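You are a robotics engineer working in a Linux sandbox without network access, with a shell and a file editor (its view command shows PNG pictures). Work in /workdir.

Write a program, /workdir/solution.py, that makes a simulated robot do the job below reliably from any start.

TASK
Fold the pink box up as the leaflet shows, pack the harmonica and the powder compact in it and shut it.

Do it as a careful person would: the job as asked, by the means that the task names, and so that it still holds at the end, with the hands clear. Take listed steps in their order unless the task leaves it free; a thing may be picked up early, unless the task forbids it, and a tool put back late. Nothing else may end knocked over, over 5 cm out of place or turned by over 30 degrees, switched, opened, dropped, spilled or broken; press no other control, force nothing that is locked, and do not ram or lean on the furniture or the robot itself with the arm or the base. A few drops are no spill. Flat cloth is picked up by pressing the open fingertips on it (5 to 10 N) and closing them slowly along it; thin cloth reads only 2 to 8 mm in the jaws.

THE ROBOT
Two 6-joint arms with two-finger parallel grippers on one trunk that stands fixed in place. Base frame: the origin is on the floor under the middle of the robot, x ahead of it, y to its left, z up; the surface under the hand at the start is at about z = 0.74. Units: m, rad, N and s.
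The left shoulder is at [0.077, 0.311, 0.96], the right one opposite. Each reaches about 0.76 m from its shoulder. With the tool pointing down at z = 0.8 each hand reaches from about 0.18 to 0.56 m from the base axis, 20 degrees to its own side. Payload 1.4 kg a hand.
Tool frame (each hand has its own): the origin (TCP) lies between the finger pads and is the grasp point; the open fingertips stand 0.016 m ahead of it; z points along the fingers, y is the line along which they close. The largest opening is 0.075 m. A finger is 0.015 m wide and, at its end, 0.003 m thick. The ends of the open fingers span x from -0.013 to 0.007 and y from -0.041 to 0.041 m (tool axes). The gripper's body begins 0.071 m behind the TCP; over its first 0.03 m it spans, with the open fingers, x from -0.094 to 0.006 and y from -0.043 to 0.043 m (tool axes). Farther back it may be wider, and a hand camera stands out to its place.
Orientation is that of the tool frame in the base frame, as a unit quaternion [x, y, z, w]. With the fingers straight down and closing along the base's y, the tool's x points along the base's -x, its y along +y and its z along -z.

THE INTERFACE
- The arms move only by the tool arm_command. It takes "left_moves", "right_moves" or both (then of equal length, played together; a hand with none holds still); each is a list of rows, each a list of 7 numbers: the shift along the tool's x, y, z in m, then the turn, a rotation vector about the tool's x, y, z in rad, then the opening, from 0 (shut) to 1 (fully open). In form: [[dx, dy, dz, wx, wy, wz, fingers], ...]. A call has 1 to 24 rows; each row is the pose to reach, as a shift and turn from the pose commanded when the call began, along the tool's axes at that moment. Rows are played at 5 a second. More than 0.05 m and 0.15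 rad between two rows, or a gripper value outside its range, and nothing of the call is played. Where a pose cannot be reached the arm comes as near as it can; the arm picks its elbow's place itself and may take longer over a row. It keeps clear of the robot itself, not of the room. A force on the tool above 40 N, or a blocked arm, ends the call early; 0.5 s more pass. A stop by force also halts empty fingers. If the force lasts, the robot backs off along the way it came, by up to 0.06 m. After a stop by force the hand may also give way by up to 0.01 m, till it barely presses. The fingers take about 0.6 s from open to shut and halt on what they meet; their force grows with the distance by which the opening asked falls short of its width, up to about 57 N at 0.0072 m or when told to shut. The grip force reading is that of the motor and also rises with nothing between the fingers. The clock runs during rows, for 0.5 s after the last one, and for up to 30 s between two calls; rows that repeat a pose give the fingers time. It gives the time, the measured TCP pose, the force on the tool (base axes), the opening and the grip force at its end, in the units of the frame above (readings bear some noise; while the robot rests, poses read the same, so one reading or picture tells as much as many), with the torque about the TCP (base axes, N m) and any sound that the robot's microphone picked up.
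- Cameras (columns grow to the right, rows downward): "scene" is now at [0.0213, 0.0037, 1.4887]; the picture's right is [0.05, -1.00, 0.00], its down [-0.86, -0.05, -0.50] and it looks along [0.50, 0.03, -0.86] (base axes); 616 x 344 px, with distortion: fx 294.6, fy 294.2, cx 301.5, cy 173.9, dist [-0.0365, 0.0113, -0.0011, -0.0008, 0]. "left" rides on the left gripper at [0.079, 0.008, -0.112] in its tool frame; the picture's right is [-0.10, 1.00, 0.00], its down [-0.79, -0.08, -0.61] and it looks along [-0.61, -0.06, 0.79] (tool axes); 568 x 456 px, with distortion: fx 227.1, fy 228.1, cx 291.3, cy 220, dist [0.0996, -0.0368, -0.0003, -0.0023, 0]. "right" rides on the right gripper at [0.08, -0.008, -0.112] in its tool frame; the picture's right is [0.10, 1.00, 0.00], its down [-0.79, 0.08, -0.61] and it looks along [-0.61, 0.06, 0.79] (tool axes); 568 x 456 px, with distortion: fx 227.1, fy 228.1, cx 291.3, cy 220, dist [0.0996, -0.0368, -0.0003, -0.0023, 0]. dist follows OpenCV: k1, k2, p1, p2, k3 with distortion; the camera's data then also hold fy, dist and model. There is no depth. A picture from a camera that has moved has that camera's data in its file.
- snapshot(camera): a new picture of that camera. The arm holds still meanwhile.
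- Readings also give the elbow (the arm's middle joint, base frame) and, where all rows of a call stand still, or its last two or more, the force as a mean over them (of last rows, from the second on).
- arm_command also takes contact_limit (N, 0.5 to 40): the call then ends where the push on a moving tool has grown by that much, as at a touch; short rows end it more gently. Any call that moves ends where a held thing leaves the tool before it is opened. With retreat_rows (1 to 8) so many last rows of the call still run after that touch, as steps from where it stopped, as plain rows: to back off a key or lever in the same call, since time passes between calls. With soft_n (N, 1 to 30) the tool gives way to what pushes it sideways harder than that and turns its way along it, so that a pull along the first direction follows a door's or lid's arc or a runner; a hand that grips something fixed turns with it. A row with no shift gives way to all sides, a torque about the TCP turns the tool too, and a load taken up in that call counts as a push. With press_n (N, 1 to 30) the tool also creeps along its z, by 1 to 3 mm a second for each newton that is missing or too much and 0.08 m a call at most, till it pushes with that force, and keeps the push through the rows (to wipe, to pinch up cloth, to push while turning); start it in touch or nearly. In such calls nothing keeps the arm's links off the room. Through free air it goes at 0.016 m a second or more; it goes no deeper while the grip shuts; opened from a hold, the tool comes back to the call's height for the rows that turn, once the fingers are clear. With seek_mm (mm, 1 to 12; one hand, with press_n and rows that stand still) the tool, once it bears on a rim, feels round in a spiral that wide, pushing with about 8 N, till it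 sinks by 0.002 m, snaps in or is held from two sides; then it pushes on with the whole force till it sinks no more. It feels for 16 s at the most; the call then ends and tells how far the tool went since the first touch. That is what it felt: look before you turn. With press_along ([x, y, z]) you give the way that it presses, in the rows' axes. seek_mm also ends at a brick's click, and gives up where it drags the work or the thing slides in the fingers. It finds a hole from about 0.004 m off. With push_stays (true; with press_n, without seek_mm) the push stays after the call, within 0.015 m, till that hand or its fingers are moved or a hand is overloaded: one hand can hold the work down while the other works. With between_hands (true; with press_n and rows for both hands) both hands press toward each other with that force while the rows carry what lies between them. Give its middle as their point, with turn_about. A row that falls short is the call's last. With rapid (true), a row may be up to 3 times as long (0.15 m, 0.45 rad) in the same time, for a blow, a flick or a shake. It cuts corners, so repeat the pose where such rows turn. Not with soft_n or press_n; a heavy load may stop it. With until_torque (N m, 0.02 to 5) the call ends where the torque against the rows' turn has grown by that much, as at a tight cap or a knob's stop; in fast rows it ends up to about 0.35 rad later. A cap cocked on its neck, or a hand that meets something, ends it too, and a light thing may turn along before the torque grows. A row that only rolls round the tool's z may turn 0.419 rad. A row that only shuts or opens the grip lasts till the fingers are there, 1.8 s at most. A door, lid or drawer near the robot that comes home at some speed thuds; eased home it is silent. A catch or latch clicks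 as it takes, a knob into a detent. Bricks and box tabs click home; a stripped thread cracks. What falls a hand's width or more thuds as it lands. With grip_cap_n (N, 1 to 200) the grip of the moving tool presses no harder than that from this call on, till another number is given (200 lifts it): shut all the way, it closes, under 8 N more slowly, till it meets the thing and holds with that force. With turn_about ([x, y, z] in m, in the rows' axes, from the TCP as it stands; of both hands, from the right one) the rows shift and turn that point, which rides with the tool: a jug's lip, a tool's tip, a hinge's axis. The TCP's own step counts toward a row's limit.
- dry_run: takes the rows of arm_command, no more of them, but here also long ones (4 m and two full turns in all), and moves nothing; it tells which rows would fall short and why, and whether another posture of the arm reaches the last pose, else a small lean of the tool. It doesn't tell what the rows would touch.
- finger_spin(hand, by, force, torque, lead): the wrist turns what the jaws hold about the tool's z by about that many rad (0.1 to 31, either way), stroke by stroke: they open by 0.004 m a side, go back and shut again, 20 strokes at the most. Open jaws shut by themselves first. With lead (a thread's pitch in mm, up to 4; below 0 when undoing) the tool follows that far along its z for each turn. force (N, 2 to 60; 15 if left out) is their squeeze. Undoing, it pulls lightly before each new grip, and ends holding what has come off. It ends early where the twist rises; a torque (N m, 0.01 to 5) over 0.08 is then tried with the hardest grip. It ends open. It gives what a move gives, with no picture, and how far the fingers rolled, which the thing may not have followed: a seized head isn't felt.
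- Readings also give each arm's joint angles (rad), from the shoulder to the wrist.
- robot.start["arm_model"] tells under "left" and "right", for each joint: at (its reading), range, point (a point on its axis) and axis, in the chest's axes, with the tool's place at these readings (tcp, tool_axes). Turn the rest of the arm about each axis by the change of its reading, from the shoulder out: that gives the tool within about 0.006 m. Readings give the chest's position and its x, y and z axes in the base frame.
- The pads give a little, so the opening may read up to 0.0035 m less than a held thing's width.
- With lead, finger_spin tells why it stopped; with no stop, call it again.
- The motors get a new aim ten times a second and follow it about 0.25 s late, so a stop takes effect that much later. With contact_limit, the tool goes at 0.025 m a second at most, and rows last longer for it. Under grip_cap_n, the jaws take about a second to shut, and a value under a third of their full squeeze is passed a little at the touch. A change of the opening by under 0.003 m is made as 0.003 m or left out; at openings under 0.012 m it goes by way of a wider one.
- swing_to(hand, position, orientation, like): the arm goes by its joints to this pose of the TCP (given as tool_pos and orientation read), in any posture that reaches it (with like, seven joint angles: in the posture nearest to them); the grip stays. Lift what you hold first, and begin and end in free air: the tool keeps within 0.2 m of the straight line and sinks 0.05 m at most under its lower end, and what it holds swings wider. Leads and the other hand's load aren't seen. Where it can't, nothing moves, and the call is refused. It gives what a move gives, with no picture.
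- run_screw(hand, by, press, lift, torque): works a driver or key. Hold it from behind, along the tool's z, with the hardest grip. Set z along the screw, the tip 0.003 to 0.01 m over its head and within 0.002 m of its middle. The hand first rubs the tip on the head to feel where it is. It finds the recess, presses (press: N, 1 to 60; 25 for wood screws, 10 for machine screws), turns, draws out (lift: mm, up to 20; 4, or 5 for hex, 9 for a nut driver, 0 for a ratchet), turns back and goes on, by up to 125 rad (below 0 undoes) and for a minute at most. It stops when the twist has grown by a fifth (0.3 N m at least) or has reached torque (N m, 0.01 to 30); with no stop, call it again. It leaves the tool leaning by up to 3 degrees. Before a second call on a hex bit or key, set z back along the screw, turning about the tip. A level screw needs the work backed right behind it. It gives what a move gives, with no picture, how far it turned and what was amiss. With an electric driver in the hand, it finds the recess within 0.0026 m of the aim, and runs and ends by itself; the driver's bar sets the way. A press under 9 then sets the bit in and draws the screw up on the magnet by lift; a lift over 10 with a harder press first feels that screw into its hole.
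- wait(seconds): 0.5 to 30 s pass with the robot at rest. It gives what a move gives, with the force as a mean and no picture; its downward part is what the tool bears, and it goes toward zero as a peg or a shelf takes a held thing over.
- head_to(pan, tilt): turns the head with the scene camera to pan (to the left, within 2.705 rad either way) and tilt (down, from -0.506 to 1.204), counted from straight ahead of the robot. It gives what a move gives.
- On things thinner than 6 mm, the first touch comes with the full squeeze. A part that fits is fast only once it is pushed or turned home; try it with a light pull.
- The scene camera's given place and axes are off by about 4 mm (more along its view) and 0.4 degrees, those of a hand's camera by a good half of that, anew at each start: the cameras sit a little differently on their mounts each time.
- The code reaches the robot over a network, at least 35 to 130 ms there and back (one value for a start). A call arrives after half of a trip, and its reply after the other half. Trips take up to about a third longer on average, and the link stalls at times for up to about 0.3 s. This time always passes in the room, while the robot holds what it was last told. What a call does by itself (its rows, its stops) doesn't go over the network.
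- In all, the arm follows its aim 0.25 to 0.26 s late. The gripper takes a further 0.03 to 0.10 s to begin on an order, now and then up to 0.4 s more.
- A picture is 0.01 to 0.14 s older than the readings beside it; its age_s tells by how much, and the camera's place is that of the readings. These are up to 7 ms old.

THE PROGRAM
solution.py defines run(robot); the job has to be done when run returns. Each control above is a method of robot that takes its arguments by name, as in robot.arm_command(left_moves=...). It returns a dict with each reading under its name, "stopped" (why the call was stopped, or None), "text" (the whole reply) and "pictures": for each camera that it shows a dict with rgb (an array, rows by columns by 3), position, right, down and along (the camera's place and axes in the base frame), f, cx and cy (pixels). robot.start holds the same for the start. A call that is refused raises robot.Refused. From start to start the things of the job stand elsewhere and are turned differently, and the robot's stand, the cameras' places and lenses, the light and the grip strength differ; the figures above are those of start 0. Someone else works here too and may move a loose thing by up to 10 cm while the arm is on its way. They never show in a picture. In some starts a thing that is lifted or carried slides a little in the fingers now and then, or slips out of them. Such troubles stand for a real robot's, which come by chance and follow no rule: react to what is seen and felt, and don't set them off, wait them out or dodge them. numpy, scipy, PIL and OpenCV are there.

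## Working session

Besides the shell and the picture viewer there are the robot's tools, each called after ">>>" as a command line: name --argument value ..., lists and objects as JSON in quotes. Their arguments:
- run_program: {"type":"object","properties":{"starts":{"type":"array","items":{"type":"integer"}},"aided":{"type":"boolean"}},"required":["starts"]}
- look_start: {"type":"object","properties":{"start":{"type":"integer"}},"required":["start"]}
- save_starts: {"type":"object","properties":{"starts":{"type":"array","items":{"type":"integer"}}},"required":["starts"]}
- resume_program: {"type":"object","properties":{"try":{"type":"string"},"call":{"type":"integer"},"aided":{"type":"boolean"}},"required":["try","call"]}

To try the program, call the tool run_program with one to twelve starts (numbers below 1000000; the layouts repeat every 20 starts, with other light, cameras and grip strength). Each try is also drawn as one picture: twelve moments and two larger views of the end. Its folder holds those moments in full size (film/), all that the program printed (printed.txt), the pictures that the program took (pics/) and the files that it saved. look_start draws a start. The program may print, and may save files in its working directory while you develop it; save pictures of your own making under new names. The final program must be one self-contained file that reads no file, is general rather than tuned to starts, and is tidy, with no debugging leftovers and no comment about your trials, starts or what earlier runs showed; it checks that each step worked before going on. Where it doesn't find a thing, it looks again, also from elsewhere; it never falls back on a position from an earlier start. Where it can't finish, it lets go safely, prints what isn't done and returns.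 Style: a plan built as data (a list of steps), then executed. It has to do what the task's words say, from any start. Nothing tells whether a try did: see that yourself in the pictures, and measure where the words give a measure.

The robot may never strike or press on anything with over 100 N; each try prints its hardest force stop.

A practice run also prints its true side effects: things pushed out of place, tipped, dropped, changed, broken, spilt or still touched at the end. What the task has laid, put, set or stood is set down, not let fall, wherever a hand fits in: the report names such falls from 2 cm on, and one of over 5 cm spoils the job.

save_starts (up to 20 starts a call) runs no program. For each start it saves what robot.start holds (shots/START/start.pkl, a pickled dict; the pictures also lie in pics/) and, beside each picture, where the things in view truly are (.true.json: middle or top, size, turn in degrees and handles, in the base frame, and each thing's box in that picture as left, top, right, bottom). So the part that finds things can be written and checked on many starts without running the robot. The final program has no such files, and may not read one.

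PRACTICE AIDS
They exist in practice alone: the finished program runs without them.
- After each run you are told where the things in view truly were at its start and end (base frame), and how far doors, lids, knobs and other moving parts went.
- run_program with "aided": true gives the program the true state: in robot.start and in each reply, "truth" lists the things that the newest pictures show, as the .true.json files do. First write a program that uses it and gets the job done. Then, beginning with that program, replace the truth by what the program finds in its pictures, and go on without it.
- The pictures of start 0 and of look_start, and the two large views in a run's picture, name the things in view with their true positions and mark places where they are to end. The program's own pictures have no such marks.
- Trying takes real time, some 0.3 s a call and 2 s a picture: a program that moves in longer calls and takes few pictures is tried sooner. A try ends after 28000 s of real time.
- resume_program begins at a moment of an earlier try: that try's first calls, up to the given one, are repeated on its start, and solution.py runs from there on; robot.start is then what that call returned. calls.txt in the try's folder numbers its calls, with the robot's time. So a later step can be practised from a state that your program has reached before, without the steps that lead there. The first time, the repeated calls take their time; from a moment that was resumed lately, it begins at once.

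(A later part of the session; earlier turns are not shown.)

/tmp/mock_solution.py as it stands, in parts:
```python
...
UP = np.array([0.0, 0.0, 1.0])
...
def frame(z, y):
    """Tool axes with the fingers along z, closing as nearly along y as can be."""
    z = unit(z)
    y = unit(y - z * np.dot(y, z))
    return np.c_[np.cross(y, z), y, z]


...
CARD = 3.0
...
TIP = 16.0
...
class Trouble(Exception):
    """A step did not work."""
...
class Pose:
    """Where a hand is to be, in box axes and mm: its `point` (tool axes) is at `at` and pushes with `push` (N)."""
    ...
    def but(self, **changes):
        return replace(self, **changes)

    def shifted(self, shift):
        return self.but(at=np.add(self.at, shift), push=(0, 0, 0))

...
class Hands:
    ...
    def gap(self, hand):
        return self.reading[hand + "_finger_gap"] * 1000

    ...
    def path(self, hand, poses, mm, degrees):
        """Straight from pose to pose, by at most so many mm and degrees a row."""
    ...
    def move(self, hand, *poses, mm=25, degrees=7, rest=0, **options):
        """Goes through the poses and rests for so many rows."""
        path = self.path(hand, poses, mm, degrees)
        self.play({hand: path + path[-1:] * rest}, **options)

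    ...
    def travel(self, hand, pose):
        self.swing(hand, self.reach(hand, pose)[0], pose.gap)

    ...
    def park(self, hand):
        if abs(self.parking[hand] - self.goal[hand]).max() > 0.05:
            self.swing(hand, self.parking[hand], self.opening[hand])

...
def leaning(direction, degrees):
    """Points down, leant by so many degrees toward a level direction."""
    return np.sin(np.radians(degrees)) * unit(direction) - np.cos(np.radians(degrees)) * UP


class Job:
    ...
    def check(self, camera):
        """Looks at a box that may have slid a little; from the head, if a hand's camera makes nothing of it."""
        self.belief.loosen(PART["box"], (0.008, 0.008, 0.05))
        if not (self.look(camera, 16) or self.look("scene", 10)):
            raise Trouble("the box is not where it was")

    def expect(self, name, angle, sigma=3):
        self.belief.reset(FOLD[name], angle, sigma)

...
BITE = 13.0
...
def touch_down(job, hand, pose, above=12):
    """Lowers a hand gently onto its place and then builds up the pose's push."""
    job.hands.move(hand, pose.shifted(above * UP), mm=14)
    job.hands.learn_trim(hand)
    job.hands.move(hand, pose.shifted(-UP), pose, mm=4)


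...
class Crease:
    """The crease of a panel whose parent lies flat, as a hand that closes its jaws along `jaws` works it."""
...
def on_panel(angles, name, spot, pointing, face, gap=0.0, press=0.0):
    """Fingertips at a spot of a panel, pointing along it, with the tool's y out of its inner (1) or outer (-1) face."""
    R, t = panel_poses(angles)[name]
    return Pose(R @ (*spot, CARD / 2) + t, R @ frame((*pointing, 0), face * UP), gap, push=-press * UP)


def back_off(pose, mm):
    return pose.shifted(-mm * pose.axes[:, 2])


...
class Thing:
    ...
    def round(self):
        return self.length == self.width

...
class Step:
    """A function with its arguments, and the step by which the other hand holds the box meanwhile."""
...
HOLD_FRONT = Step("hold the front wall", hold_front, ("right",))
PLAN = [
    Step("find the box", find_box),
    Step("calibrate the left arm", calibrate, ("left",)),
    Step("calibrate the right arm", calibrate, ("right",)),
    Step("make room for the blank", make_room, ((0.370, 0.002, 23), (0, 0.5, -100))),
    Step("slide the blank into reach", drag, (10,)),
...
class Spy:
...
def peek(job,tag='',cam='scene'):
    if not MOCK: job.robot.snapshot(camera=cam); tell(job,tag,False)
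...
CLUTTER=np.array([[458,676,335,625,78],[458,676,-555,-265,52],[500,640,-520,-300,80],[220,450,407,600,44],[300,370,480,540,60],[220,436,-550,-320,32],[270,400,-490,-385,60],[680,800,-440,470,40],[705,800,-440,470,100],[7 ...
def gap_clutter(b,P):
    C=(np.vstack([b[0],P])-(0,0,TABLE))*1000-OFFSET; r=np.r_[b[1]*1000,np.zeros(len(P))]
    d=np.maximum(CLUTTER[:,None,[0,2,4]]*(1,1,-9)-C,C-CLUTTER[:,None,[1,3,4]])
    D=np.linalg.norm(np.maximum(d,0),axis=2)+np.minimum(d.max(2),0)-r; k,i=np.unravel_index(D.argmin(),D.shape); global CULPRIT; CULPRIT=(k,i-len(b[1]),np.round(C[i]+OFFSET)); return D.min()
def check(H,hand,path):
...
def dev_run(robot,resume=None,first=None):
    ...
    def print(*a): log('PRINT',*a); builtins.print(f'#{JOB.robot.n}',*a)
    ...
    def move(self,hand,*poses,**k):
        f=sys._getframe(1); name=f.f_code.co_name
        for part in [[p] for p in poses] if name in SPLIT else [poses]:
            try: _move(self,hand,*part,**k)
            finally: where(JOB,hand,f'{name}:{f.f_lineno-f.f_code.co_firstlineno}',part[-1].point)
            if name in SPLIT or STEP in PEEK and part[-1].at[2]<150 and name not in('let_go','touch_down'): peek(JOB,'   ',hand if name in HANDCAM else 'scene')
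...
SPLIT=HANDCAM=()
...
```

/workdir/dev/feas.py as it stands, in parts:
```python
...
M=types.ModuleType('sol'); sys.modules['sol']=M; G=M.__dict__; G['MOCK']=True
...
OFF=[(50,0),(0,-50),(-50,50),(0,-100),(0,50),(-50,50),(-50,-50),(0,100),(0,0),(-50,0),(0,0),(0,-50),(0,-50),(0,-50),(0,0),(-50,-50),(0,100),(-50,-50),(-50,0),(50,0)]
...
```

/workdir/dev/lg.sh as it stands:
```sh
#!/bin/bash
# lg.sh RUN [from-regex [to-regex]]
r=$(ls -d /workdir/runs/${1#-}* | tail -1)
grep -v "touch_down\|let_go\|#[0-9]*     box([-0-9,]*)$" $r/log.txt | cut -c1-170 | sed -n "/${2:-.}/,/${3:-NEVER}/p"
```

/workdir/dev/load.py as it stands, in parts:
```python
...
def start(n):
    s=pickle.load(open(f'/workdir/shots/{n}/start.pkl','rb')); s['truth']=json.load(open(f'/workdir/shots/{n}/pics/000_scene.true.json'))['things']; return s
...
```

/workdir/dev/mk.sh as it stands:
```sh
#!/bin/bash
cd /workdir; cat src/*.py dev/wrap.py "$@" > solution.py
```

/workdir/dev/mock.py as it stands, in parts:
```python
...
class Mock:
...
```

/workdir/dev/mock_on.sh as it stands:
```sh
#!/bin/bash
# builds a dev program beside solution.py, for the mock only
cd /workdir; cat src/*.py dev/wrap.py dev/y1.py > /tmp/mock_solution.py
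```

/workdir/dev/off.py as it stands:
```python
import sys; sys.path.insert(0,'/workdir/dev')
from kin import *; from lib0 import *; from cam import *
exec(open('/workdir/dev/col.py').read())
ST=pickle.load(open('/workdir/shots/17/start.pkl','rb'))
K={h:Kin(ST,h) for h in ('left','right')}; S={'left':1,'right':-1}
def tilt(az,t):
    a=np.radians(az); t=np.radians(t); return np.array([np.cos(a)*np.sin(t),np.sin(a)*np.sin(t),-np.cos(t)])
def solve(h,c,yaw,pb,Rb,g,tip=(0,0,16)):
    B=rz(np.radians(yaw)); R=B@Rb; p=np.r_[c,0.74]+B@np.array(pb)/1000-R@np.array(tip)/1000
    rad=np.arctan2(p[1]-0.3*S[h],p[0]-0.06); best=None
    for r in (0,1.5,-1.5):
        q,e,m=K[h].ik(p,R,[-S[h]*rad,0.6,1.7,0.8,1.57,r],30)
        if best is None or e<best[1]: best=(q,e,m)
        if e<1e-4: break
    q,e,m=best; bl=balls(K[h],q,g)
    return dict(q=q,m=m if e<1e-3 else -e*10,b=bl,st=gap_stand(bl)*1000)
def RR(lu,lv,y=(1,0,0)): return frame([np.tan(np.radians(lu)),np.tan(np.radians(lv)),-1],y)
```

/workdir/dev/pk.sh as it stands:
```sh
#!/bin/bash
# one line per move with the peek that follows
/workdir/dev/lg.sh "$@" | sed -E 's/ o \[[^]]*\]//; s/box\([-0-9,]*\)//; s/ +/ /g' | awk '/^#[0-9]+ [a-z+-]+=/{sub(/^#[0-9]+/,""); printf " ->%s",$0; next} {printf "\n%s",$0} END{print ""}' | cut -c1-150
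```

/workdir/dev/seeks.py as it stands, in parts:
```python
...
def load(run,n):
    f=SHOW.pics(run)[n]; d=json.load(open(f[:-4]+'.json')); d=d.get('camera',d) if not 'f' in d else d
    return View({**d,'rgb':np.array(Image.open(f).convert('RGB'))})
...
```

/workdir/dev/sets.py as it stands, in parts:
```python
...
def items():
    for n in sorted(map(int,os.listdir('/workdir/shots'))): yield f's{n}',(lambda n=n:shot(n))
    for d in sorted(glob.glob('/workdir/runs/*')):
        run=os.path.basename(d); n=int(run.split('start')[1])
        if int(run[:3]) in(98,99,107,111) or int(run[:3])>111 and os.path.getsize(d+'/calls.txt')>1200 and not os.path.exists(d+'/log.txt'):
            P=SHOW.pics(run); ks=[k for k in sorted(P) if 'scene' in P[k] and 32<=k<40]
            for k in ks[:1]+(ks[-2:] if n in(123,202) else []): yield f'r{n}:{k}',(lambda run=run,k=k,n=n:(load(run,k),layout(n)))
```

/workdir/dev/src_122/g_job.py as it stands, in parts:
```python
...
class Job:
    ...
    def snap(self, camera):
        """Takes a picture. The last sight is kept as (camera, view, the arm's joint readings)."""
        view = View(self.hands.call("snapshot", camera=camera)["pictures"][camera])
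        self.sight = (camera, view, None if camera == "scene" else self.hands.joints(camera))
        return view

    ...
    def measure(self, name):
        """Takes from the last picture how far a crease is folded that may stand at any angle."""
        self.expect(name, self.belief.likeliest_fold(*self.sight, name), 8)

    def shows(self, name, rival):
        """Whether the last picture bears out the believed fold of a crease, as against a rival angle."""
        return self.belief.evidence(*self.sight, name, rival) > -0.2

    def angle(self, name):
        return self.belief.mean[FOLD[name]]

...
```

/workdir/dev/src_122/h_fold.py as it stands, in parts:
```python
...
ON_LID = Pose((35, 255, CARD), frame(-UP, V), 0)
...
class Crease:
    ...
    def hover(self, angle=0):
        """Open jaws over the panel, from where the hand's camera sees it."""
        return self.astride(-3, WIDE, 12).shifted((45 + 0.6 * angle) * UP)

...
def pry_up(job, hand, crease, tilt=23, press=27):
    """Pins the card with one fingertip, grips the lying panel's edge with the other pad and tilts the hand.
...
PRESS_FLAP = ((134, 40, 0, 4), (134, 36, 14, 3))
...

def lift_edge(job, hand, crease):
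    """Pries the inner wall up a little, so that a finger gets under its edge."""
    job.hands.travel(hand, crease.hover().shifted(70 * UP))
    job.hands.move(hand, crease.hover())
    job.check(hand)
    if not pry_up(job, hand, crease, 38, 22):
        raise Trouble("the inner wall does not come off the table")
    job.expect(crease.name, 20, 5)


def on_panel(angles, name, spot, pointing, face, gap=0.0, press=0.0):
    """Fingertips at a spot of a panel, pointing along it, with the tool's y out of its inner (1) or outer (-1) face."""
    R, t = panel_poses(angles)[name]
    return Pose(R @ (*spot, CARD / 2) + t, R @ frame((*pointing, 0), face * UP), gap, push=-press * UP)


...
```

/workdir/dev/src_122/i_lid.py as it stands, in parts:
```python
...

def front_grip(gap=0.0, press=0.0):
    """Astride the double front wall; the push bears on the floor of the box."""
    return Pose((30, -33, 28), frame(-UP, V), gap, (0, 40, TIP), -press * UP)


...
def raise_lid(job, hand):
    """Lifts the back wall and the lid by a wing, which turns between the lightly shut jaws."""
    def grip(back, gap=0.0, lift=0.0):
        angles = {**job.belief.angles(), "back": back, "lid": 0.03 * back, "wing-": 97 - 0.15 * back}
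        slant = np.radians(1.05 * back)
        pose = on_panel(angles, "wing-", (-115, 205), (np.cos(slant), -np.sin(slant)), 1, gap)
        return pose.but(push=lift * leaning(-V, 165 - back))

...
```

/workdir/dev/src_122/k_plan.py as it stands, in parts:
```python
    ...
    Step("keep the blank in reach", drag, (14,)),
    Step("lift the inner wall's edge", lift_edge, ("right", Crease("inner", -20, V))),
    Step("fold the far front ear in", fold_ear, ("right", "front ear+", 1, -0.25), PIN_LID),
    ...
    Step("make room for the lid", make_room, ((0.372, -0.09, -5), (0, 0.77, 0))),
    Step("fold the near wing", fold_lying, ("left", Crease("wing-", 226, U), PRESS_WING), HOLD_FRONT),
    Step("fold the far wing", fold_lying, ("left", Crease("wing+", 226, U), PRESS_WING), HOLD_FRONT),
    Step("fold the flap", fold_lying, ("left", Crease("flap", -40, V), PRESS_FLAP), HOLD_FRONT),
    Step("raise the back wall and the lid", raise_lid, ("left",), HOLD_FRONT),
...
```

```bash
cd /workdir && cat dev/feas.py | head -30; cat > dev/z1.py <<'EOF'

FLAP = Crease("flap", -40, V)

def raise_lid(job, hand):
    """Pinches the pried flap and carries the lid up by it, till the back wall stands against the ears."""
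    def grip(back, lid, bend, gap=0.0, lift=0.0):
        angles = {**job.belief.angles(), "back": back, "lid": lid, "flap": bend}
        return on_panel(angles, "flap", (-40, 330 - BITE), (0, -1), -1, gap).but(push=lift * leaning(-V, 180 - back))

    def under_edge(back, bend, gap):
        return Pose(back_off(grip(back, 0, bend), BITE).at, slanted, gap, (0, gap / 2 + CARD / 2, TIP - BITE - 2))

    slanted = frame(leaning(-V, 42), V)
    outside = Pose((-40, 340, 2), frame(leaning(-V, 28), V), 48, (0, 24, TIP))
    beneath = Pose((-40, 321, 2), slanted, 40, (0, 20, TIP))
    job.hands.travel(hand, outside.shifted(110 * UP))
    job.hands.move(hand, outside.shifted(50 * UP))
    job.check(hand)
    touch_down(job, hand, outside)
    job.hands.move(hand, beneath, under_edge(0, 26, 30), under_edge(2, 36, 12), grip(5, 0, 42), mm=6, rest=1)
    job.hands.move(hand, *[grip(back, 0.09 * back, 44 - 0.6 * back, 0, 2) for back in (15, 30, 45, 60, 75, 90)], mm=14, rest=2)
    held = job.hands.gap(hand) > 0.8
    job.hands.move(hand, grip(70, 3, 2, 0, 1), grip(50, 0, 10), grip(36, 0, 14), mm=14)
    job.hands.move(hand, grip(36, 0, 14, 40), back_off(grip(36, 0, 14, 40), 50), mm=14)
    if not held:
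        raise Trouble("the flap slipped from the jaws")
    job.expect("back", 33, 5)
    job.expect("lid", 0, 3)
    job.expect("flap", 14, 6)
    job.check(hand)

def test_press(job, hand):
    job.hands.park(hand); peek(job, 'free')
    p = Pose((-20, 200, CARD), frame(-UP, V), 0)
    job.hands.travel(hand, p.shifted(150 * UP))
    job.hands.move(hand, p.shifted(40 * UP), mm=12); peek(job, 'half')
    job.hands.move(hand, p.but(push=-10 * UP), mm=8, rest=3); peek(job, 'flat')
    job.hands.move(hand, p.shifted(150 * UP), mm=12); peek(job, 'free')
    job.hands.park(hand); peek(job, 'free')

PLAN[17:21] = [Step("lift the flap's edge", lift_edge, ("left", FLAP), HOLD_FRONT),
               Step("raise the back wall and the lid", raise_lid, ("left",), HOLD_FRONT),
               Step("test", test_press, ("left",), HOLD_FRONT)]
ATTEMPTS=1; MAXCALLS=700; LAST=19; SPLIT=('raise_lid',)
def run(robot): dev_run(robot,('108_start125',270))
EOF
cat src/*.py dev/wrap.py dev/z1.py > /tmp/mock_solution.py; cd dev; cat > /tmp/t1.py <<'EOF'
import sys; sys.path.insert(0,'/workdir/dev')
from feas import *
import glob
for run in ('108_start125','108_start123','108_start126','108_start133','108_start153','118_start212','118_start303','118_start307','118_start316','118_start317'):
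    d=glob.glob(f'/workdir/runs/{run}')[0]; n=int(d.split('start')[1])%20
    S={}
    for f in glob.glob(d+'/state_*.pkl'): s=pickle.load(open(f,'rb')); S[s['i']]=s
    s=S[18]; M=Mock(n,G); M.start=s['start']; M.start.setdefault('truth',[]); M.o.update(s['H']['reading']); job=G['JOB']=G['Job'](G['Spy'](M)); G['OFFSET'][:2]=OFF[n]
    job.belief.mean,job.belief.cov=s['mean'],s['cov']; job.hands.__dict__.update({k:v for k,v in s['H'].items() if k!='clicks'}); job.__dict__.update(s['job']); job.hold=G[s['hold']]
    G['WORST'].clear()
    try: G['raise_lid'](job,'left')
    except G['Trouble'] as e: print(e)
    print(run,np.round(s['mean'][:3]*[1000,1000,57.3]),G['WORST'], G['WHY'].get('limit'), G['WHY'].get('arms'))
EOF
OMP_NUM_THREADS=1 python /tmp/t1.py
```

```text
"""python3 dev/feas.py x,y,yaw ... [steps=a:b] [v] : runs PLAN of solution.py kinematically at these box poses"""
import sys,types,os,itertools; sys.path.insert(0,'/workdir/dev')
from mock import *
os.makedirs('/tmp/mock',exist_ok=True); os.chdir('/tmp/mock')
M=types.ModuleType('sol'); sys.modules['sol']=M; G=M.__dict__; G['MOCK']=True
exec(compile(open('/tmp/mock_solution.py').read().replace('miss > WORST_MISS','False'),'/workdir/solution.py','exec'),G)
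VERB='v' in sys.argv; LIM={'high':-12,'miss':-2,'table':4,'limit':-10,'arms':14,'stand':-1,'clutter':20}
_s=G['Hands'].solve; BAD=[]
def solve(self,h,pose,seed=None):
    r=_s(self,h,pose,seed)
    if r[2]>3: BAD.append((round(r[2]),h[0],np.round(pose.at),np.round(pose.axes[:,2],2).tolist(),np.round(r[0],2).tolist()))
    return r
G['Hands'].solve=solve
def go(n,steps=range(3,24),pose=None,angles={}):
    M=Mock(n,G); job=G['JOB']=G['Job'](G['Spy'](M)); G['OFFSET'][:2]=OFF[n]; T={t['name']:t for t in M.start['truth']}
    for k in('harmonica','powder compact'): G['PLACES'][k]=np.r_[T[k]['centre'][:2],np.radians(T[k]['yaw'])]
    G['make_room'](job,*G['PLAN'][3 if steps[0]<17 else 16].arguments)
    t=T['pink box']; job.belief.mean[:3]=job.work_place if steps[0]>4 else [*t['centre'][:2],np.radians(t['yaw'])]
    if pose: job.belief.mean[:3]=job.work_place=np.array([pose[0]/1000,pose[1]/1000,np.radians(pose[2])])
    for k,a in angles.items(): job.belief.mean[G['FOLD'][k]]=a
    for h in('left','right'): job.hands.park(h)
    out=[]
    for i in steps:
        step=G['PLAN'][i]; G['WORST'].clear(); BAD.clear()
        try: G['carry_out'](job,G['replace'](step,work=G['make_room']) if step.work.__name__=='make_room' else step)
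        except G['Trouble'] as e: G['WORST']['T'+str(e)[:20]]=-99
        bad={k:v for k,v in G['WORST'].items() if v<LIM.get(k,0)}; out.append((i,bad))
        for k in bad if VERB else (): print('    ',i,k,bad[k],G['WHY'].get(k,''))
        if VERB and BAD: print('    ',i,len(BAD),*max(BAD,key=lambda b:b[0]))
    return out
108_start125 [371. -21.  -6.] {'high': -3, 'clutter': -2, 'arms': 67, 'Arms': 89, 'stand': 91, 'table': 12, 'limit': 32, 'miss': 0} l at[-40.  70. 240.] z[   0.   -6. -100.] g0  l at[-40.  58. 239.] z[   2.   -5. -100.] g0 (15, 20) [ 48.  33. 308.] [ 80. -73. 272.]
108_start123 [ 373. -138.   -6.] {'high': -21, 'clutter': -11, 'arms': 80, 'Arms': 90, 'stand': 96, 'table': 12, 'limit': 32, 'miss': 0} l at[-40. 130. 234.] z[  0. -19. -98.] g0  l at[-41.  59. 236.] z[ 14. -18. -98.] g0 (15, 20) [ 41.  45. 315.] [ 71. -75. 274.]
108_start126 [373. -95.  -6.] {'high': -13, 'clutter': -19, 'arms': 74, 'Arms': 90, 'stand': 96, 'table': 12, 'limit': 31, 'miss': 0} l at[-40. 107. 238.] z[  1. -14. -99.] g0  l at[-41.  58. 237.] z[  9. -12. -99.] g0 (15, 20) [ 47.  41. 313.] [ 66. -75. 276.]
108_start133 [ 372. -101.   -7.] {'high': -9, 'clutter': -13, 'arms': 79, 'Arms': 82, 'stand': 87, 'table': 12, 'limit': 34, 'miss': 0} l at[-40.  82. 239.] z[  2. -10. -99.] g0  l at[-41.  58. 238.] z[  6.  -9. -99.] g0 (15, 20) [ 37.  29. 319.] [ 94. -74. 266.]
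108_start153 [372. -97.  -7.] {'high': -8, 'clutter': -14, 'arms': 76, 'Arms': 83, 'stand': 90, 'table': 12, 'limit': 34, 'miss': 0} l at[-40.  82. 239.] z[   1.   -9. -100.] g0  l at[-40.  58. 238.] z[  6.  -9. -99.] g0 (15, 20) [ 38.  30. 318.] [ 94. -74. 271.]
118_start212 [372. -97.  -6.] {'high': -11, 'clutter': -8, 'arms': 63, 'Arms': 81, 'stand': 87, 'table': 12, 'limit': 33, 'miss': 0} l at[-40.  94. 238.] z[  1. -12. -99.] g0  l at[-41.  58. 238.] z[  7. -11. -99.] g0 (15, 20) [ 44.  34. 316.] [ 74. -68. 277.]
118_start303 [ 377. -141.   -6.] {'high': -21, 'clutter': -14, 'arms': 78, 'Arms': 89, 'stand': 97, 'table': 12, 'limit': 31, 'miss': 0} l at[-40. 130. 234.] z[  1. -19. -98.] g0  l at[-42.  59. 236.] z[ 14. -18. -97.] g0 (15, 20) [ 40.  49. 316.] [ 67. -69. 277.]
118_start307 [370.  21.  -6.] {'high': -5, 'clutter': 7, 'arms': 60, 'Arms': 84, 'stand': 92, 'table': 12, 'limit': 17, 'miss': 0} l at[-40. 289. 178.] z[  1. -64. -77.] g40  l at[-40.  58. 239.] z[   3.   -5. -100.] g0 (3, 20) [ 38.  39. 333.] [ 77. -64. 278.]
118_start316 [374.  15.  -7.] {'high': 0, 'clutter': 10, 'arms': 47, 'Arms': 77, 'stand': 104, 'table': 12, 'limit': 42, 'miss': 0} l at[-40. 297. 188.] z[  0. -64. -77.] g40  l at[-40.  58. 240.] z[   0.   -3. -100.] g0 (15, 20) [ 51.  20. 314.] [ 74. -67. 279.]
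118_start317 [ 374. -102.   -6.] {'high': -16, 'clutter': -13, 'arms': 68, 'Arms': 85, 'stand': 93, 'table': 12, 'limit': 31, 'miss': 0} l at[-40. 119. 237.] z[  1. -17. -99.] g0  l at[-41.  58. 237.] z[ 11. -14. -98.] g0 (15, 20) [ 42.  44. 311.] [ 72. -66. 277.]
```

```bash
cd /workdir && sed -i "s/G\['WHY'\].get('limit'), G\['WHY'\].get('arms'))/G['WHY'].get('clutter'))/; s/,G\['WORST'\],/,G['WORST']['clutter'],/" /tmp/t1.py && (cd dev; OMP_NUM_THREADS=1 python /tmp/t1.py) ; dev/mk.sh dev/z1.py
```

```text
108_start125 [371. -21.  -6.] -2 l at[-40. 306.  15.] z[  0. -67. -74.] g40 box0 [ -94.   43. -100.] [468. 387.  73.]
108_start123 [ 373. -138.   -6.] -11 l at[-40. 310.  15.] z[  0. -61. -80.] g43 box0 -22 [457. 250.  75.]
108_start126 [373. -95.  -6.] -19 l at[-40. 306.  15.] z[  0. -67. -74.] g40 box0 -22 [461. 292.  69.]
108_start133 [ 372. -101.   -7.] -13 l at[-40. 306.  15.] z[  0. -67. -74.] g40 box0 -22 [461. 286.  69.]
108_start153 [372. -97.  -7.] -14 l at[-40. 310.  15.] z[  0. -61. -80.] g43 box0 -22 [460. 289.  75.]
118_start212 [372. -97.  -6.] -8 l at[-40. 310.  15.] z[  0. -61. -80.] g43 box0 -22 [454. 291.  75.]
118_start303 [ 377. -141.   -6.] -14 l at[-40. 310.  15.] z[  0. -61. -80.] g43 box0 -22 [460. 247.  75.]
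118_start307 [370.  21.  -6.] 7 l at[-40. 306.  15.] z[  0. -67. -74.] g40 box0 [ -94.   43. -100.] [470. 428.  73.]
118_start316 [374.  15.  -7.] 10 l at[-40. 306.  15.] z[  0. -67. -74.] g40 box0 -6 [492. 461. 120.]
118_start317 [ 374. -102.   -6.] -13 l at[-40. 310.  15.] z[  0. -61. -80.] g43 box0 -22 [456. 286.  75.]
```

>>> resume_program --try "108_start125" --call 270 --aided true

```text
start 125: the program ran to its end; ended at 557 s after 76 calls; force stops 0; side effects: none; picture: runs/123_start125/film.png
truly, at the start (base frame, m): pink box middle [0.324, -0.017, 0.741], turned 27.0 degrees; harmonica middle [0.487, 0.274, 0.749], turned -79.0 degrees; pink box inside top [0.323, -0.015, 0.743], turned 27.0 degrees; powder compact middle [0.518, -0.156, 0.748], turned -71.0 degrees; cedar ring middle [0.285, 0.555, 0.79], turned -81.0 degrees; brush middle [0.32, -0.385, 0.784], turned -88.0 degrees; cedar block middle [0.245, -0.385, 0.779], turned -73.0 degrees; folded orange t-shirt middle [0.286, 0.56, 0.771], turned -89.0 degrees; folded grey shorts middle [0.286, -0.382, 0.763], turned -89.0 degrees; folded red t-shirt middle [0.285, 0.552, 0.75], turned -91.0 degrees; folded black shorts middle [0.273, -0.392, 0.747], turned -91.0 degrees; pink box lid flap middle [0.186, 0.254, 0.741], turned to 0.0 degrees (shut 90.0, open 0.0); blue shorts middle [0.521, 0.53, 0.775], its own corners (two of the hem, then the upper outer ends) [[0.472, 0.546, 0.745], [0.514, 0.43, 0.745], [0.555, 0.478, 0.745], [0.552, 0.523, 0.745]], the middle of its top edge [0.615, 0.559, 0.749], 26% lying open; green t-shirt middle [0.52, -0.351, 0.776], its own corners (two of the hem, then the upper outer ends) [[0.441, -0.355, 0.745], [0.513, -0.347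, 0.745], [0.569, -0.449, 0.745], [0.465, -0.274, 0.745]], the middle of its top edge [0.604, -0.374, 0.749], 21% lying open; tub middle [0.517, 0.53, 0.777], turned -90.0 degrees; pink box right lid wing middle [0.317, 0.216, 0.741], turned to 0.0 degrees (shut 90.0, open 0.0)
truly, at the end (base frame, m): pink box middle [0.369, -0.018, 0.741], turned -5.0 degrees; harmonica middle [0.523, 0.278, 0.749], turned -45.0 degrees; pink box inside top [0.369, -0.016, 0.743], turned -5.0 degrees; powder compact middle [0.549, -0.148, 0.748], turned -11.0 degrees; brush middle [0.32, -0.385, 0.784], turned -88.0 degrees; cedar block middle [0.245, -0.385, 0.779], turned -73.0 degrees; folded grey shorts middle [0.286, -0.382, 0.763], turned -89.0 degrees; folded black shorts middle [0.273, -0.392, 0.747], turned -91.0 degrees; pink box lid flap middle [0.395, 0.284, 0.751], turned to 9.1 degrees (shut 90.0, open 0.0); cedar ring middle [0.285, 0.555, 0.79], turned -81.0 degrees; pink box left lid wing middle [0.288, 0.201, 0.745], turned to 0.3 degrees (shut 90.0, open 0.0); folded orange t-shirt middle [0.286, 0.56, 0.771], turned -89.0 degrees; green t-shirt middle [0.52, -0.351, 0.776], its own corners (two of the hem, then the upper outer ends) [[0.441, -0.355, 0.745], [0.513, -0.347, 0.745], [0.569, -0.449, 0.745], [0.465, -0.274, 0.745]], the middle of its top edge [0.604, -0.374, 0.749], 21% lying open; folded red t-shirt middle [0.285, 0.552, 0.75], turned -91.0 degrees; pink box lid middle [0.387, 0.189, 0.745], turned to -0.4 degrees (shut 90.0, open 0.0); white tray middle [0.517, -0.36, 0.765], turned -90.0 degrees
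truly, parts that move: pink box lid flap turns from 90 (shut) to 0 (open) degrees: 0 at the start, -12.8 to 70.3 on the way, 9.1 at the end; pink box right lid wing turns from 90 (shut) to 0 (open) degrees: 0 at the start, 0 to 0.2 on the way, 0.2 at the end; pink box left front ear turns from 90 (shut) to 0 (open) degrees: -0 at the start, -36.6 to 162.5 on the way, 89.6 at the end; pink box inner wall turns from 90 (shut) to 0 (open) degrees: -0 at the start, -0 to 101.8 on the way, 87.8 at the end; pink box wall top turns from 90 (shut) to 0 (open) degrees: -0 at the start, -0.4 to 96.9 on the way, 91.5 at the end; pink box lid turns from 90 (shut) to 0 (open) degrees: -0 at the start, -1.7 to 11 on the way, -0.4 at the end; pink box back wall turns from 90 (shut) to 0 (open) degrees: -0 at the start, -1.6 to 90.3 on the way, 1.7 at the end; pink box right back ear turns from 90 (shut) to 0 (open) degrees: 0 at the start, -30.6 to 172 on the way, 90.4 at the end
#342 reached the end 342
```

```bash
cd /workdir && dev/pk.sh 123 "== 17" | cut -c1-140
```

```text
== 17 lift the flap's edge @270 t=467.6
#272 hold_front:4 r at [ 29 -29 87] off [-1 4 -1] F [-2 -1 1] gap 50.5 g0
#273 r(132, 150) err[ 2.4 -2.9 0.1] rim=91/88 inner=88/92 harm[523. 278. 749.]y-45
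#274 hold_front:6 r at [ 28 -30 26] off [-2 3 -2] F [0 0 2] gap 50.5 g0
#275 hold_front:7 r at [ 26 -31 22] off [-4 2 -6] F [0 0 0] gap 8.7 g52
#276 slide_held:3 r at [ 11 -101 24] off [1 4 1] F [ 4 1 -1] gap 8.7 g52
#277 s(234, 289) err[ 3.3 -3.4 -0.1]
#278 hold_front:12 r at [ 27 -37 21] off [ 0 1 -1] F [ 3 4 17] gap 8.7 g52
#280 lift_edge:3 l at [-42 266 50] off [-2 -1 2] F [0 1 2] gap 74.6 g0
#281 l(137, 182) err[ 2.8 -1.7 -0.2]
#284 pry_up:10 l at [-42 262 3] off [-2 3 0] F [ 0 0 20] gap 67.0 g14
#285 pry_up:15 l at [-43 264 0] off [-3 1 -3] F [-1 0 24] gap 54.6 g5
#286 pry_up:17 l at [-44 274 6] off [-4 12 3] F [ 0 0 13] gap 74.0 g0
#287 pry_up:18 l at [-38 259 16] off [2 0 1] F [ 4 -1 -2] gap 75.0 g0
#290 pry_up:10 l at [-41 262 3] off [-1 3 0] F [-1 -2 21] gap 65.5 g8
#291 pry_up:15 l at [-41 261 -2] off [-1 -2 -5] F [-1 1 20] gap 48.3 g6
#292 pry_up:17 l at [-41 272 6] off [-1 9 3] F [-2 2 14] gap 73.8 g0
#293 pry_up:18 l at [-40 260 14] off [ 0 0 -1] F [ 2 -1 -2] gap 74.6 g0
#294 pry_up:21 l at [-38 266 48] off [ 2 -1 0] F [ 4 0 -2] gap 74.6 g0
== 18 raise the back wall and the lid @294 t=503.9
#296 raise_lid:13 l at [-42 341 51] off [-2 1 -1] F [ 1 -1 2] gap 47.6 g0 -> flap=33
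#298 l(133, 201) err[ 3.2 -3.9 0.1] flap=33/20
#301 raise_lid:16 l at [-38 324 4] off [2 3 2] F [-2 -2 1] gap 39.9 g0
#303 raise_lid:16 l at [-41 326 24] off [-1 1 0] F [0 2 0] gap 29.8 g0
#305 raise_lid:16 l at [-41 320 39] off [-1 1 -1] F [ 0 1 -2] gap 12.4 g0 -> flap=37
#307 raise_lid:16 l at [-40 303 48] off [ 0 -2 1] F [ 1 -1 -2] gap 2.0 g52
#308 box(368,-17,-4,tilt1) flap=40 lid=3
#309 raise_lid:17 l at [-41 290 90] off [-1 -5 3] F [ 4 2 -2] gap 2.0 g52
#310 box(368,-17,-4,tilt1) flap=30 lid=8
#311 raise_lid:17 l at [-41 264 143] off [-1 -4 2] F [ 0 0 -3] gap 2.0 g52
#312 box(368,-17,-4,tilt2) flap=21 lid=11
#313 raise_lid:17 l at [-41 223 186] off [-1 -5 0] F [-1 1 -4] gap 2.0 g52
#314 box(368,-17,-4,tilt2) flap=13 back=40
#315 raise_lid:17 l at [-41 172 218] off [-1 -5 -1] F [-4 1 -2] gap 2.0 g52
#316 box(368,-17,-4,tilt2) flap=6 lid=9 back=56
#317 raise_lid:17 l at [-40 115 236] off [ 0 -4 -1] F [-4 2 -2] gap 2.0 g52
#318 box(369,-17,-5,tilt2) flap=-2 back=73
#319 raise_lid:17 l at [-41 54 236] off [-1 -4 -3] F [-1 4 -2] gap 2.0 g52
#320 box(369,-17,-5,tilt1) flap=-13 back=90
#321 raise_lid:19 l at [-38 145 230] off [ 2 -4 -1] F [ 6 -3 1] gap 2.0 g52
#322 box(369,-17,-5,tilt1) flap=0 lid=4 back=69
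#323 raise_lid:19 l at [-38 224 186] off [ 2 -2 -3] F [-1 -2 0] gap 2.0 g51
#324 box(369,-17,-5,tilt1) flap=9 lid=2 back=48
#325 raise_lid:19 l at [-39 262 147] off [ 1 -3 -2] F [-4 -3 0] gap 2.0 g52 -> flap=13 back=35
#327 raise_lid:20 l at [-40 262 147] off [ 0 -3 -2] F [-1 -1 0] gap 40.1 g0 -> flap=10 lid=0 back=33
#329 raise_lid:20 l at [-42 297 186] off [-2 0 -1] F [2 0 0] gap 40.1 g0
#331 l(171, 246) err[ 3. -4.3 0.5] rim=92/88
== 19 test @331 t=535.4
#333 free 
#335 test_press:4 l at [-22 199 43] off [-2 -1 0] F [-2 1 1] gap 0.0 g39
#336 half lid=-2 back=18
#337 test_press:5 l at [-22 199 3] off [-2 -1 0] F [ 2 0 12] gap 0.0 g38
#338 flat lid=0 back=-0
#339 test_press:6 l at [-21 201 152] off [-1 1 -1] F [ 1 -1 -2] gap 0.0 g38
#340 free back=2
#342 free 
== end @342 t=549.7
PRINT reached the end 342
#346 final 
```

```bash
cd /workdir && sed -n '120,160p' src/e_belief.py; grep -n "def frame" -A8 src/a_geo.py; sed -n '1,22p' src/a_geo.py; sed -n '94,108p;234,345p' src/j_things.py
```

```text
    def search_box(self, view):
        """Seeks the box all over the table in a scene picture, by its silhouette. True if it is there."""
        place = self.camera("scene", view, None, self.mean)
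        signs = view.from_above(view.card_or_wood, place)
        state, best = self.mean.copy(), (0, None)
        model = self.model("scene", view, None)
        for turns in (np.arange(-np.pi, np.pi, 0.12), np.arange(-0.1, 0.11, 0.025)):
            state[PART["box"]] = centre = (0.38, 0, 0) if best[1] is None else best[1]
            best = (0, None)
            for yaw in centre[2] + turns:
                state[PART["box"].stop - 1] = yaw
                shape = (view.from_above(view.draw_box(*model(state), scale=1)[0], place) > 0.5).astype(np.uint8)
                pattern = 2.0 * shape - cv2.dilate(shape, np.ones((9, 9)))
                scores = cv2.matchTemplate(np.pad(signs, 70), pattern.astype(np.float32), cv2.TM_CCORR)
                shift = (np.array(np.unravel_index(scores.argmax(), scores.shape)) - 70) * MAP_CELL
                score = scores.max() / max(abs(pattern).sum(), 1)
                if score > best[0]:
                    best = (score, (*(centre[:2] + shift), yaw))
            if best[0] < 0.35:
                return False
        self.reset(PART["box"], best[1], FIRST_SIGMA[PART["box"]])
        return True
42:def frame(z, y):
43-    """Tool axes with the fingers along z, closing as nearly along y as can be."""
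44-    z = unit(z)
45-    y = unit(y - z * np.dot(y, z))
46-    return np.c_[np.cross(y, z), y, z]
47-
import re
from contextlib import suppress
from dataclasses import dataclass, replace
from functools import cached_property

import cv2
import numpy as np
from scipy.ndimage import gaussian_filter, grey_dilation, map_coordinates, median_filter
from scipy.optimize import lsq_linear
from scipy.spatial.transform import Rotation

TABLE = 0.74
HANDS = ("left", "right")
SIDE = {"left": 1, "right": -1}
OTHER = {"left": "right", "right": "left"}
UP = np.array([0.0, 0.0, 1.0])


# ---------------------------------------------------------------- geometry

def unit(v):
    v = np.asarray(v, float)
def card_edges(job):
    """Points on the edges of the box as it is folded now, in box axes."""
    poses = panel_poses(job.belief.angles()).values()
    R, t = (np.array([pose[i] for pose in poses])[EDGE_PANEL] for i in (0, 1))
    return np.einsum("nij,nj->ni", R, EDGE_POINT) + t


def height_map(job):
    """How high (mm) a hand had better stay over each cell, for the box and the large things in the last picture."""
    large = cv2.morphologyEx(clutter_map(job), cv2.MORPH_OPEN, np.ones((17, 17)))
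    heights, edges, (B, centre) = large * float(CLUTTER_HEIGHT), card_edges(job), job.belief.box()
    cells = np.clip(np.round(map_cells(centre + edges @ B.T / 1000)), 0, np.subtract(heights.shape, 1))
    np.maximum.at(heights, tuple(cells.astype(int).T), edges[:, 2])
    return 8 + grey_dilation(heights, structure=-12 * np.maximum(np.hypot(*np.mgrid[-6:7, -6:7]) - 1, 0))

def is_packed(job, thing, place):
    """Whether a thing lies within the box, out of the way of the wings and the flap."""
    B, centre = job.belief.box()
    half = (thing.length - thing.width) / 2 * B.T @ turn(UP, place[2])[:, 0]
    extent = abs(B.T @ (np.r_[place[:2], TABLE] - centre) * 1000 - 2 * V) + abs(half) + thing.width / 2
    return extent[0] < 72 and extent[1] < 64


def pack(job, thing):
    """Lays a thing in its berth. One that has slipped into the box is taken up again and set down."""
    place, slipped, job.unsettled = locate(job, thing), job.unsettled, None
    if is_packed(job, thing, place) and not slipped:
        return
    job.check("scene")
    take(job, thing, place, height_map(job))
    berth = Pose((*thing.berth, CARD + GRIP_HEIGHT), replace(job.taken, roll=0).axes(thing.heading), 0, (-2, 0, TIP))
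    carry(job, berth)
    job.hands.move(thing.hand, berth.shifted(88 * UP))
    job.check(thing.hand)
    set_down(job, berth)
    job.hands.park(thing.hand)
    job.check("scene")
    if not is_packed(job, thing, locate(job, thing)):
        raise Trouble(f"the {thing.name} does not lie in the box")


# ---------------------------------------------------------------- room to work

def clearance(taken):
    """The distance in mm from each cell of a map to the nearest taken one."""
    return cv2.distanceTransform((taken == 0).astype(np.uint8), cv2.DIST_L2, 5) * MAP_CELL * 1000


def middle_of_table(job):
    """The y halfway between whatever stands to the left and to the right of the box."""
    x, y = MAP_POINTS[:, 0, 0], MAP_POINTS[0, :, 1]
    blocked = median_filter(clutter_map(job)[(x > 0.48) & (x < 0.62)].mean(0), 25) > 0.55
    centre = job.belief.mean[1]
    return (y[blocked & (y > centre)].min(initial=0.5) + y[blocked & (y < centre)].max(initial=-0.5)) / 2


def swept_map(job, goal):
    """The cells that the box covers at a goal, and those that it crosses on its way there."""
    start, covers = job.belief.mean[PART["box"]], []
    for share in np.linspace(0, 1, 9):
        x, y, yaw = start + share * np.r_[goal[:2] - start[:2], way_to(job, goal)[1]]
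        covers.append(np.zeros(MAP_POINTS.shape[:2], np.uint8))
        for name, (R, t) in panel_poses(job.belief.angles()).items():
            corners = (np.pad(PANELS[name][3][0], ((0, 0), (0, 1))) @ R.T + t) @ turn(UP, yaw).T / 1000 + (x, y, 0)
            cv2.fillConvexPoly(covers[-1], np.round(map_cells(corners)[:, ::-1]).astype(np.int32), 1)
    return covers[-1] | (np.max(covers, 0) & (clearance(covers[0]) > 6))


def free_spot(job, thing, place, goal):
    """Where to put a thing that is in the way of the box's move to a goal; None if it may stay."""
    def room(distances, spots):
        half = (thing.length - thing.width) / 2000 * np.stack([np.cos(spots[:, 2]), np.sin(spots[:, 2])], 1)
        return np.min([map_coordinates(distances, map_cells(spots[:, :2] + k * half).T, order=1)
                       for k in (-1, 0, 1)], 0) - thing.width / 2

    from_box = clearance(swept_map(job, goal))
    if room(from_box, place[None])[0] > 18:
        return None
    clutter = clutter_map(job) & (np.linalg.norm(MAP_POINTS[..., :2] - place[:2], axis=2) > thing.length / 2000 + 0.02)
    spots = np.array([(*point[:2], yaw) for point in level_grid(place[:2], (0.16, 0.16), 0.008).reshape(-1, 3)
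                      for yaw in np.radians([0, 45, 90, 135])])
    reach = np.linalg.norm(spots[:, :2] - job.belief.arms[thing.hand].points[0][:2], axis=1)
    lack = np.maximum(28 - room(from_box, spots), 0) + 0.6 * np.maximum(45 - room(clearance(clutter), spots), 0)
    cost = lack + 400 * np.maximum(reach - 0.55, 0) + 50 * np.linalg.norm(spots[:, :2] - place[:2], axis=1)
    return spots[np.argmin(cost + 1000 * (spots[:, 0] < 0.45))]


def make_room(job, place, drift):
    """Chooses the box's next work place and sets aside what is in its way.

    The place is (x, y, yaw in degrees), and drifts so much for each m that the table's middle lies to the left."""
    next(head_views(job))
    goal = (place + np.clip(middle_of_table(job), -0.07, 0.14) * np.array(drift)) * (1, 1, np.pi / 180)
    for thing in THINGS:
        for _ in range(3):
            place = locate(job, thing)
            spot = free_spot(job, thing, place, goal)
            if spot is None:
                break
            heights = height_map(job)
            take(job, thing, place, heights)
            pose = best_grasp(job, thing, spot, heights, [job.taken.pitch]).pose(job)
            carry(job, pose)
            set_down(job, pose)
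    job.work_place = goal
```

```bash
cd /workdir && python - <<'EOF'
import re
p='src/h_fold.py'; s=open(p).read()
old=s[s.index('def lift_edge'):s.index('def on_panel')]
new='''def lift_edge(job, hand, crease, tilt, press):
    """Pries a lying panel up a little, so that a finger gets under its edge."""
    job.hands.travel(hand, crease.hover().shifted(70 * UP))
    job.hands.move(hand, crease.hover())
    job.check(hand)
    if not pry_up(job, hand, crease, tilt, press):
        raise Trouble(f"the {crease.name} panel does not come off the table")
    job.expect(crease.name, 20, 5)


'''
open(p,'w').write(s.replace(old,new))

p='src/i_lid.py'; s=open(p).read()
old=s[s.index('def raise_lid'):s.index('    def grip(back, gap=0.0, lift=0.0):')]
new='''FLAP = Crease("flap", -40, V)


def lay_lid(job, hand):
    """Presses the sprung lid down onto the table, against which the wings and the flap are creased."""
    spot = ON_LID.but(at=(-20, 200, CARD))
    job.hands.travel(hand, spot.shifted(150 * UP))
    job.hands.move(hand, spot.shifted(15 * UP), mm=14)
    job.hands.move(hand, spot.but(push=-10 * UP), mm=6, rest=2)
    job.hands.move(hand, FLAP.hover(60), mm=14)
    job.expect("back", 2, 1.5)
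    job.check(hand)
    if not job.shows("back", 30):
        job.expect("back", 30, 8)
        raise Trouble("the lid does not stay down")


def fold_back(job, hand):
    """Pinches the lifted edge of the flap and carries the lid up by it, till the back wall stands against the ears."""
    def grip(back, lid, bend, gap=0.0, lift=0.0):
        angles = {**job.belief.angles(), "back": back, "lid": lid, "flap": bend}
        return on_panel(angles, "flap", (-45, 330 - BITE), (0.45, -1), -1, gap).but(push=lift * leaning(-V, 180 - back))

    def on_table(v, slope, gap):
        return Pose((-48, v, 4), grip(0, 0, slope).axes, gap, (0, gap / 2, TIP))

    def under_edge(back, bend, gap):
        return Pose(back_off(grip(back, 0, bend), BITE).at, grip(0, 0, 48).axes, gap, (0, (gap + CARD) / 2, TIP - BITE - 2))

    if job.angle("back") > 6:
        lay_lid(job, hand)
    if job.angle("flap") < 18:
        lift_edge(job, hand, FLAP, 26, 24)
    outside, sprung = on_table(340, 62, 48), grip(36, 0, 14, 40)
    job.hands.move(hand, outside.shifted(50 * UP))
    job.check(hand)
    touch_down(job, hand, outside)
    job.hands.move(hand, on_table(321, 48, 40), under_edge(0, 26, 30), under_edge(2, 36, 12), grip(5, 0, 42), mm=6, rest=1)
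    job.expect("back", 16, 12)
    job.expect("flap", 10, 6)
    job.hands.move(hand, *[grip(back, 0.09 * back, 44 - 0.6 * back, 0, 2) for back in range(15, 91, 15)], mm=14, rest=2)
    held = job.hands.gap(hand) > 0.8
    job.hands.move(hand, grip(70, 3, 2, 0, 1), grip(50, 0, 10), sprung.but(gap=0), sprung, back_off(sprung, 50), mm=14)
    job.hands.park(hand)
    job.snap("scene")
    job.measure("back")
    job.check("scene")
    if not held or job.angle("back") < 24:
        raise Trouble("the flap slipped from the jaws")


def raise_lid(job, hand):
    """Lifts the back wall and the lid by a wing, which turns between the lightly shut jaws."""
'''
open(p,'w').write(s.replace(old,new))

p='src/k_plan.py'; s=open(p).read()
s=s.replace('("right", Crease("inner", -20, V))','("right", Crease("inner", -20, V), 38, 22)')
s=s.replace('''    Step("fold the near wing"''','''    Step("fold the back wall up", fold_back, ("left",), HOLD_FRONT),
    Step("lay the lid down to crease it", lay_lid, ("left",), HOLD_FRONT),
    Step("fold the near wing"''')
s=s.replace('("left", Crease("flap", -40, V), PRESS_FLAP)','("left", FLAP, PRESS_FLAP)')
s=s.replace('"raise the back wall and the lid"','"raise the back wall and the lid again"')
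open(p,'w').write(s)
EOF
dev/mock_on.sh; python - <<'EOF'
s=open('/tmp/t1.py').read()
s=s.replace("try: G['raise_lid'](job,'left')","""job.belief.mean[G['FOLD']['wing-']]=0; job.hands.park('left'); G['lift_edge'](job,'left',G['FLAP'],26,24); G['WORST'].clear(); G['Belief'].likeliest_fold=lambda *a:33
    try: G['fold_back'](job,'left'); G['lay_lid'](job,'left')""")
s=s.replace(",G['WORST']['clutter'],",",list(G['WORST'].items()),").replace("print(run,np.round(s['mean'][:3]*[1000,1000,57.3]),list(G['WORST'].items()),","print(run,np.round(s['mean'][:2]*1000),' '.join(f'{k}{v}' for k,v in G['WORST'].items()),")
open('/tmp/t1.py','w').write(s)
EOF
cd dev; OMP_NUM_THREADS=1 python /tmp/t1.py
```

```text
108_start125 [371. -21.] miss0 clutter1 arms93 Arms104 stand53 table12 limit101 high0 l at[-48. 306.  17.] z[ 41. -61. -68.] g40 box0 -22 [401. 390.  90.]
108_start123 [ 373. -138.] miss0 clutter28 arms61 Arms74 stand59 table12 limit102 high0 l at[-44. 302.  24.] z[ 41. -61. -68.] g30 box0 [-94.  18. -42.] [430. 235.  80.]
108_start126 [373. -95.] miss0 clutter-17 arms78 Arms87 stand64 table12 limit103 high0 l at[-48. 306.  17.] z[ 41. -61. -68.] g40 box0 -10 [425. 304.  63.]
108_start133 [ 372. -101.] miss0 clutter26 arms82 Arms87 stand57 table12 limit102 high0 l at[-44. 302.  24.] z[ 41. -61. -68.] g30 box0 [-94.  43. -55.] [432. 298.  72.]
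108_start153 [372. -97.] miss0 clutter27 arms83 Arms88 stand59 table12 limit101 high0 l at[-47. 305.  19.] z[ 41. -61. -68.] g38 box0 [-94.   21.8 -42. ] [431. 281.  73.]
118_start212 [372. -97.] miss0 clutter32 arms72 Arms77 stand52 table12 limit102 high0 l at[-45. 303.  23.] z[ 41. -61. -68.] g32 box0 [-94.   19.2 -42. ] [426. 279.  78.]
118_start303 [ 377. -141.] miss0 clutter25 arms59 Arms73 stand62 table12 limit102 high0 l at[-44. 302.  24.] z[ 41. -61. -68.] g30 box0 [-94.  18. -42.] [433. 232.  80.]
118_start307 [370.  21.] miss0 clutter34 arms82 Arms109 stand57 table12 limit102 high0 l at[-44. 302.  24.] z[ 41. -61. -68.] g30 box0 [-94.  43. -55.] [427. 420.  72.]
118_start316 [374.  15.] miss0 clutter29 arms81 Arms94 stand70 table12 limit102 high0 l at[-48. 306.  17.] z[ 41. -61. -68.] g40 box0 [-94.  43. -55.] [434. 418.  65.]
118_start317 [ 374. -102.] miss0 clutter-14 arms63 Arms77 stand54 table12 limit102 high0 l at[-48. 306.  17.] z[ 41. -61. -68.] g40 box0 -10 [421. 297.  63.]
```

```bash
cd /workdir/dev && grep -n "OFF" feas.py off.py | head; sed -n '31,50p' feas.py; cat > /tmp/t2.py <<'EOF'
import sys; sys.path.insert(0,'/workdir/dev')
from feas import *
src=open('/workdir/src/i_lid.py').read(); src=src[src.index('def fold_back'):src.index('def raise_lid')]
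G['MAXCALLS']=1e9; G['Belief'].likeliest_fold=lambda *a:33
_g=G['gap_clutter']
G['gap_clutter']=lambda b,P:_g((b[0][:0],b[1][:0]),P)
def test(slant,th,layouts):
    s=src.replace('0.45',str(slant)).replace('on_table(321, 48',f'on_table(321, {th}').replace('grip(0, 0, 48)',f'grip(0, 0, {th})').replace('grip(5, 0, 42)',f'grip(6, 0, {th-6})')
    exec(s,G); out=[]
    for n in layouts:
        M=Mock(n,G); job=G['JOB']=G['Job'](G['Spy'](M)); G['OFFSET'][:2]=OFF[n]
        G['make_room'](job,*G['PLAN'][16].arguments); job.belief.mean[:3]=job.work_place; job.belief.mean[G['FOLD']['flap']]=20
        for h in('left','right'): job.hands.park(h)
        job.hands.travel('right',G['front_grip']()); job.hands.travel('left',G['FLAP'].hover()); G['WORST'].clear()
        G['fold_back'](job,'left'); W=G['WORST']; out.append(f"{n}:c{W['clutter']} s{W['stand']} t{W['table']} h{W['high']}")
    print(slant,th,' | '.join(out),G['WHY']['clutter'],flush=True)
print({n:tuple(OFF[n]) for n in range(20)})
L=sorted(range(20),key=lambda n:OFF[n][0])[:4]
for slant,th in ((0.45,48),(0.45,56),(0.65,48),(0.65,56),(0.8,54)): test(slant,th,L)
EOF
OMP_NUM_THREADS=1 python /tmp/t2.py
```

```text
feas.py:15:    M=Mock(n,G); job=G['JOB']=G['Job'](G['Spy'](M)); G['OFFSET'][:2]=OFF[n]; T={t['name']:t for t in M.start['truth']}
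feas.py:31:OFF=[(50,0),(0,-50),(-50,50),(0,-100),(0,50),(-50,50),(-50,-50),(0,100),(0,0),(-50,0),(0,0),(0,-50),(0,-50),(0,-50),(0,0),(-50,-50),(0,100),(-50,-50),(-50,0),(50,0)]
OFF=[(50,0),(0,-50),(-50,50),(0,-100),(0,50),(-50,50),(-50,-50),(0,100),(0,0),(-50,0),(0,0),(0,-50),(0,-50),(0,-50),(0,0),(-50,-50),(0,100),(-50,-50),(-50,0),(50,0)]
def show(pose,out): print(pose,' | '.join(f"{w} "+','.join(f'{k[0]}{v}' for k,v in b.items()) for w,b in out if b))
{0: (50, 0), 1: (0, -50), 2: (-50, 50), 3: (0, -100), 4: (0, 50), 5: (-50, 50), 6: (-50, -50), 7: (0, 100), 8: (0, 0), 9: (-50, 0), 10: (0, 0), 11: (0, -50), 12: (0, -50), 13: (0, -50), 14: (0, 0), 15: (-50, -50), 16: (0, 100), 17: (-50, -50), 18: (-50, 0), 19: (50, 0)}
0.45 48 2:c2 s46 t12 h0 | 5:c2 s46 t12 h0 | 6:c-9 s46 t12 h0 | 9:c-8 s46 t12 h0 l at[-48. 306.  17.] z[ 41. -61. -68.] g40 box0 [-94.  43. -55.] [416. 344.  65.]
0.45 56 2:c8 s46 t12 h0 | 5:c8 s46 t12 h0 | 6:c-1 s46 t12 h0 | 9:c0 s46 t12 h0 l at[-48. 304.  15.] z[ 41. -51. -76.] g40 box0 [-94.  43. -55.] [415. 335.  77.]
0.65 48 2:c4 s33 t11 h0 | 5:c4 s33 t11 h0 | 6:c2 s33 t11 h0 | 9:c4 s33 t11 h0 l at[-44. 302.  25.] z[ 54. -56. -62.] g30 box0 [-94.  43. -55.] [404. 346.  78.]
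0.65 56 2:c12 s32 t11 h0 | 5:c12 s32 t11 h0 | 6:c10 s32 t11 h0 | 9:c10 s32 t11 h0 l at[-48. 304.  15.] z[ 54. -47. -70.] g40 box0 [-94.  43. -55.] [399. 340.  83.]
0.8 54 2:c19 s26 t10 h0 | 5:c19 s26 t10 h0 | 6:c16 s26 t10 h0 | 9:c19 s26 t10 h0 l at[-46. 303.  19.] z[ 62. -46. -63.] g35 box0 [-94.  43. -55.] [391. 345.  86.]
```

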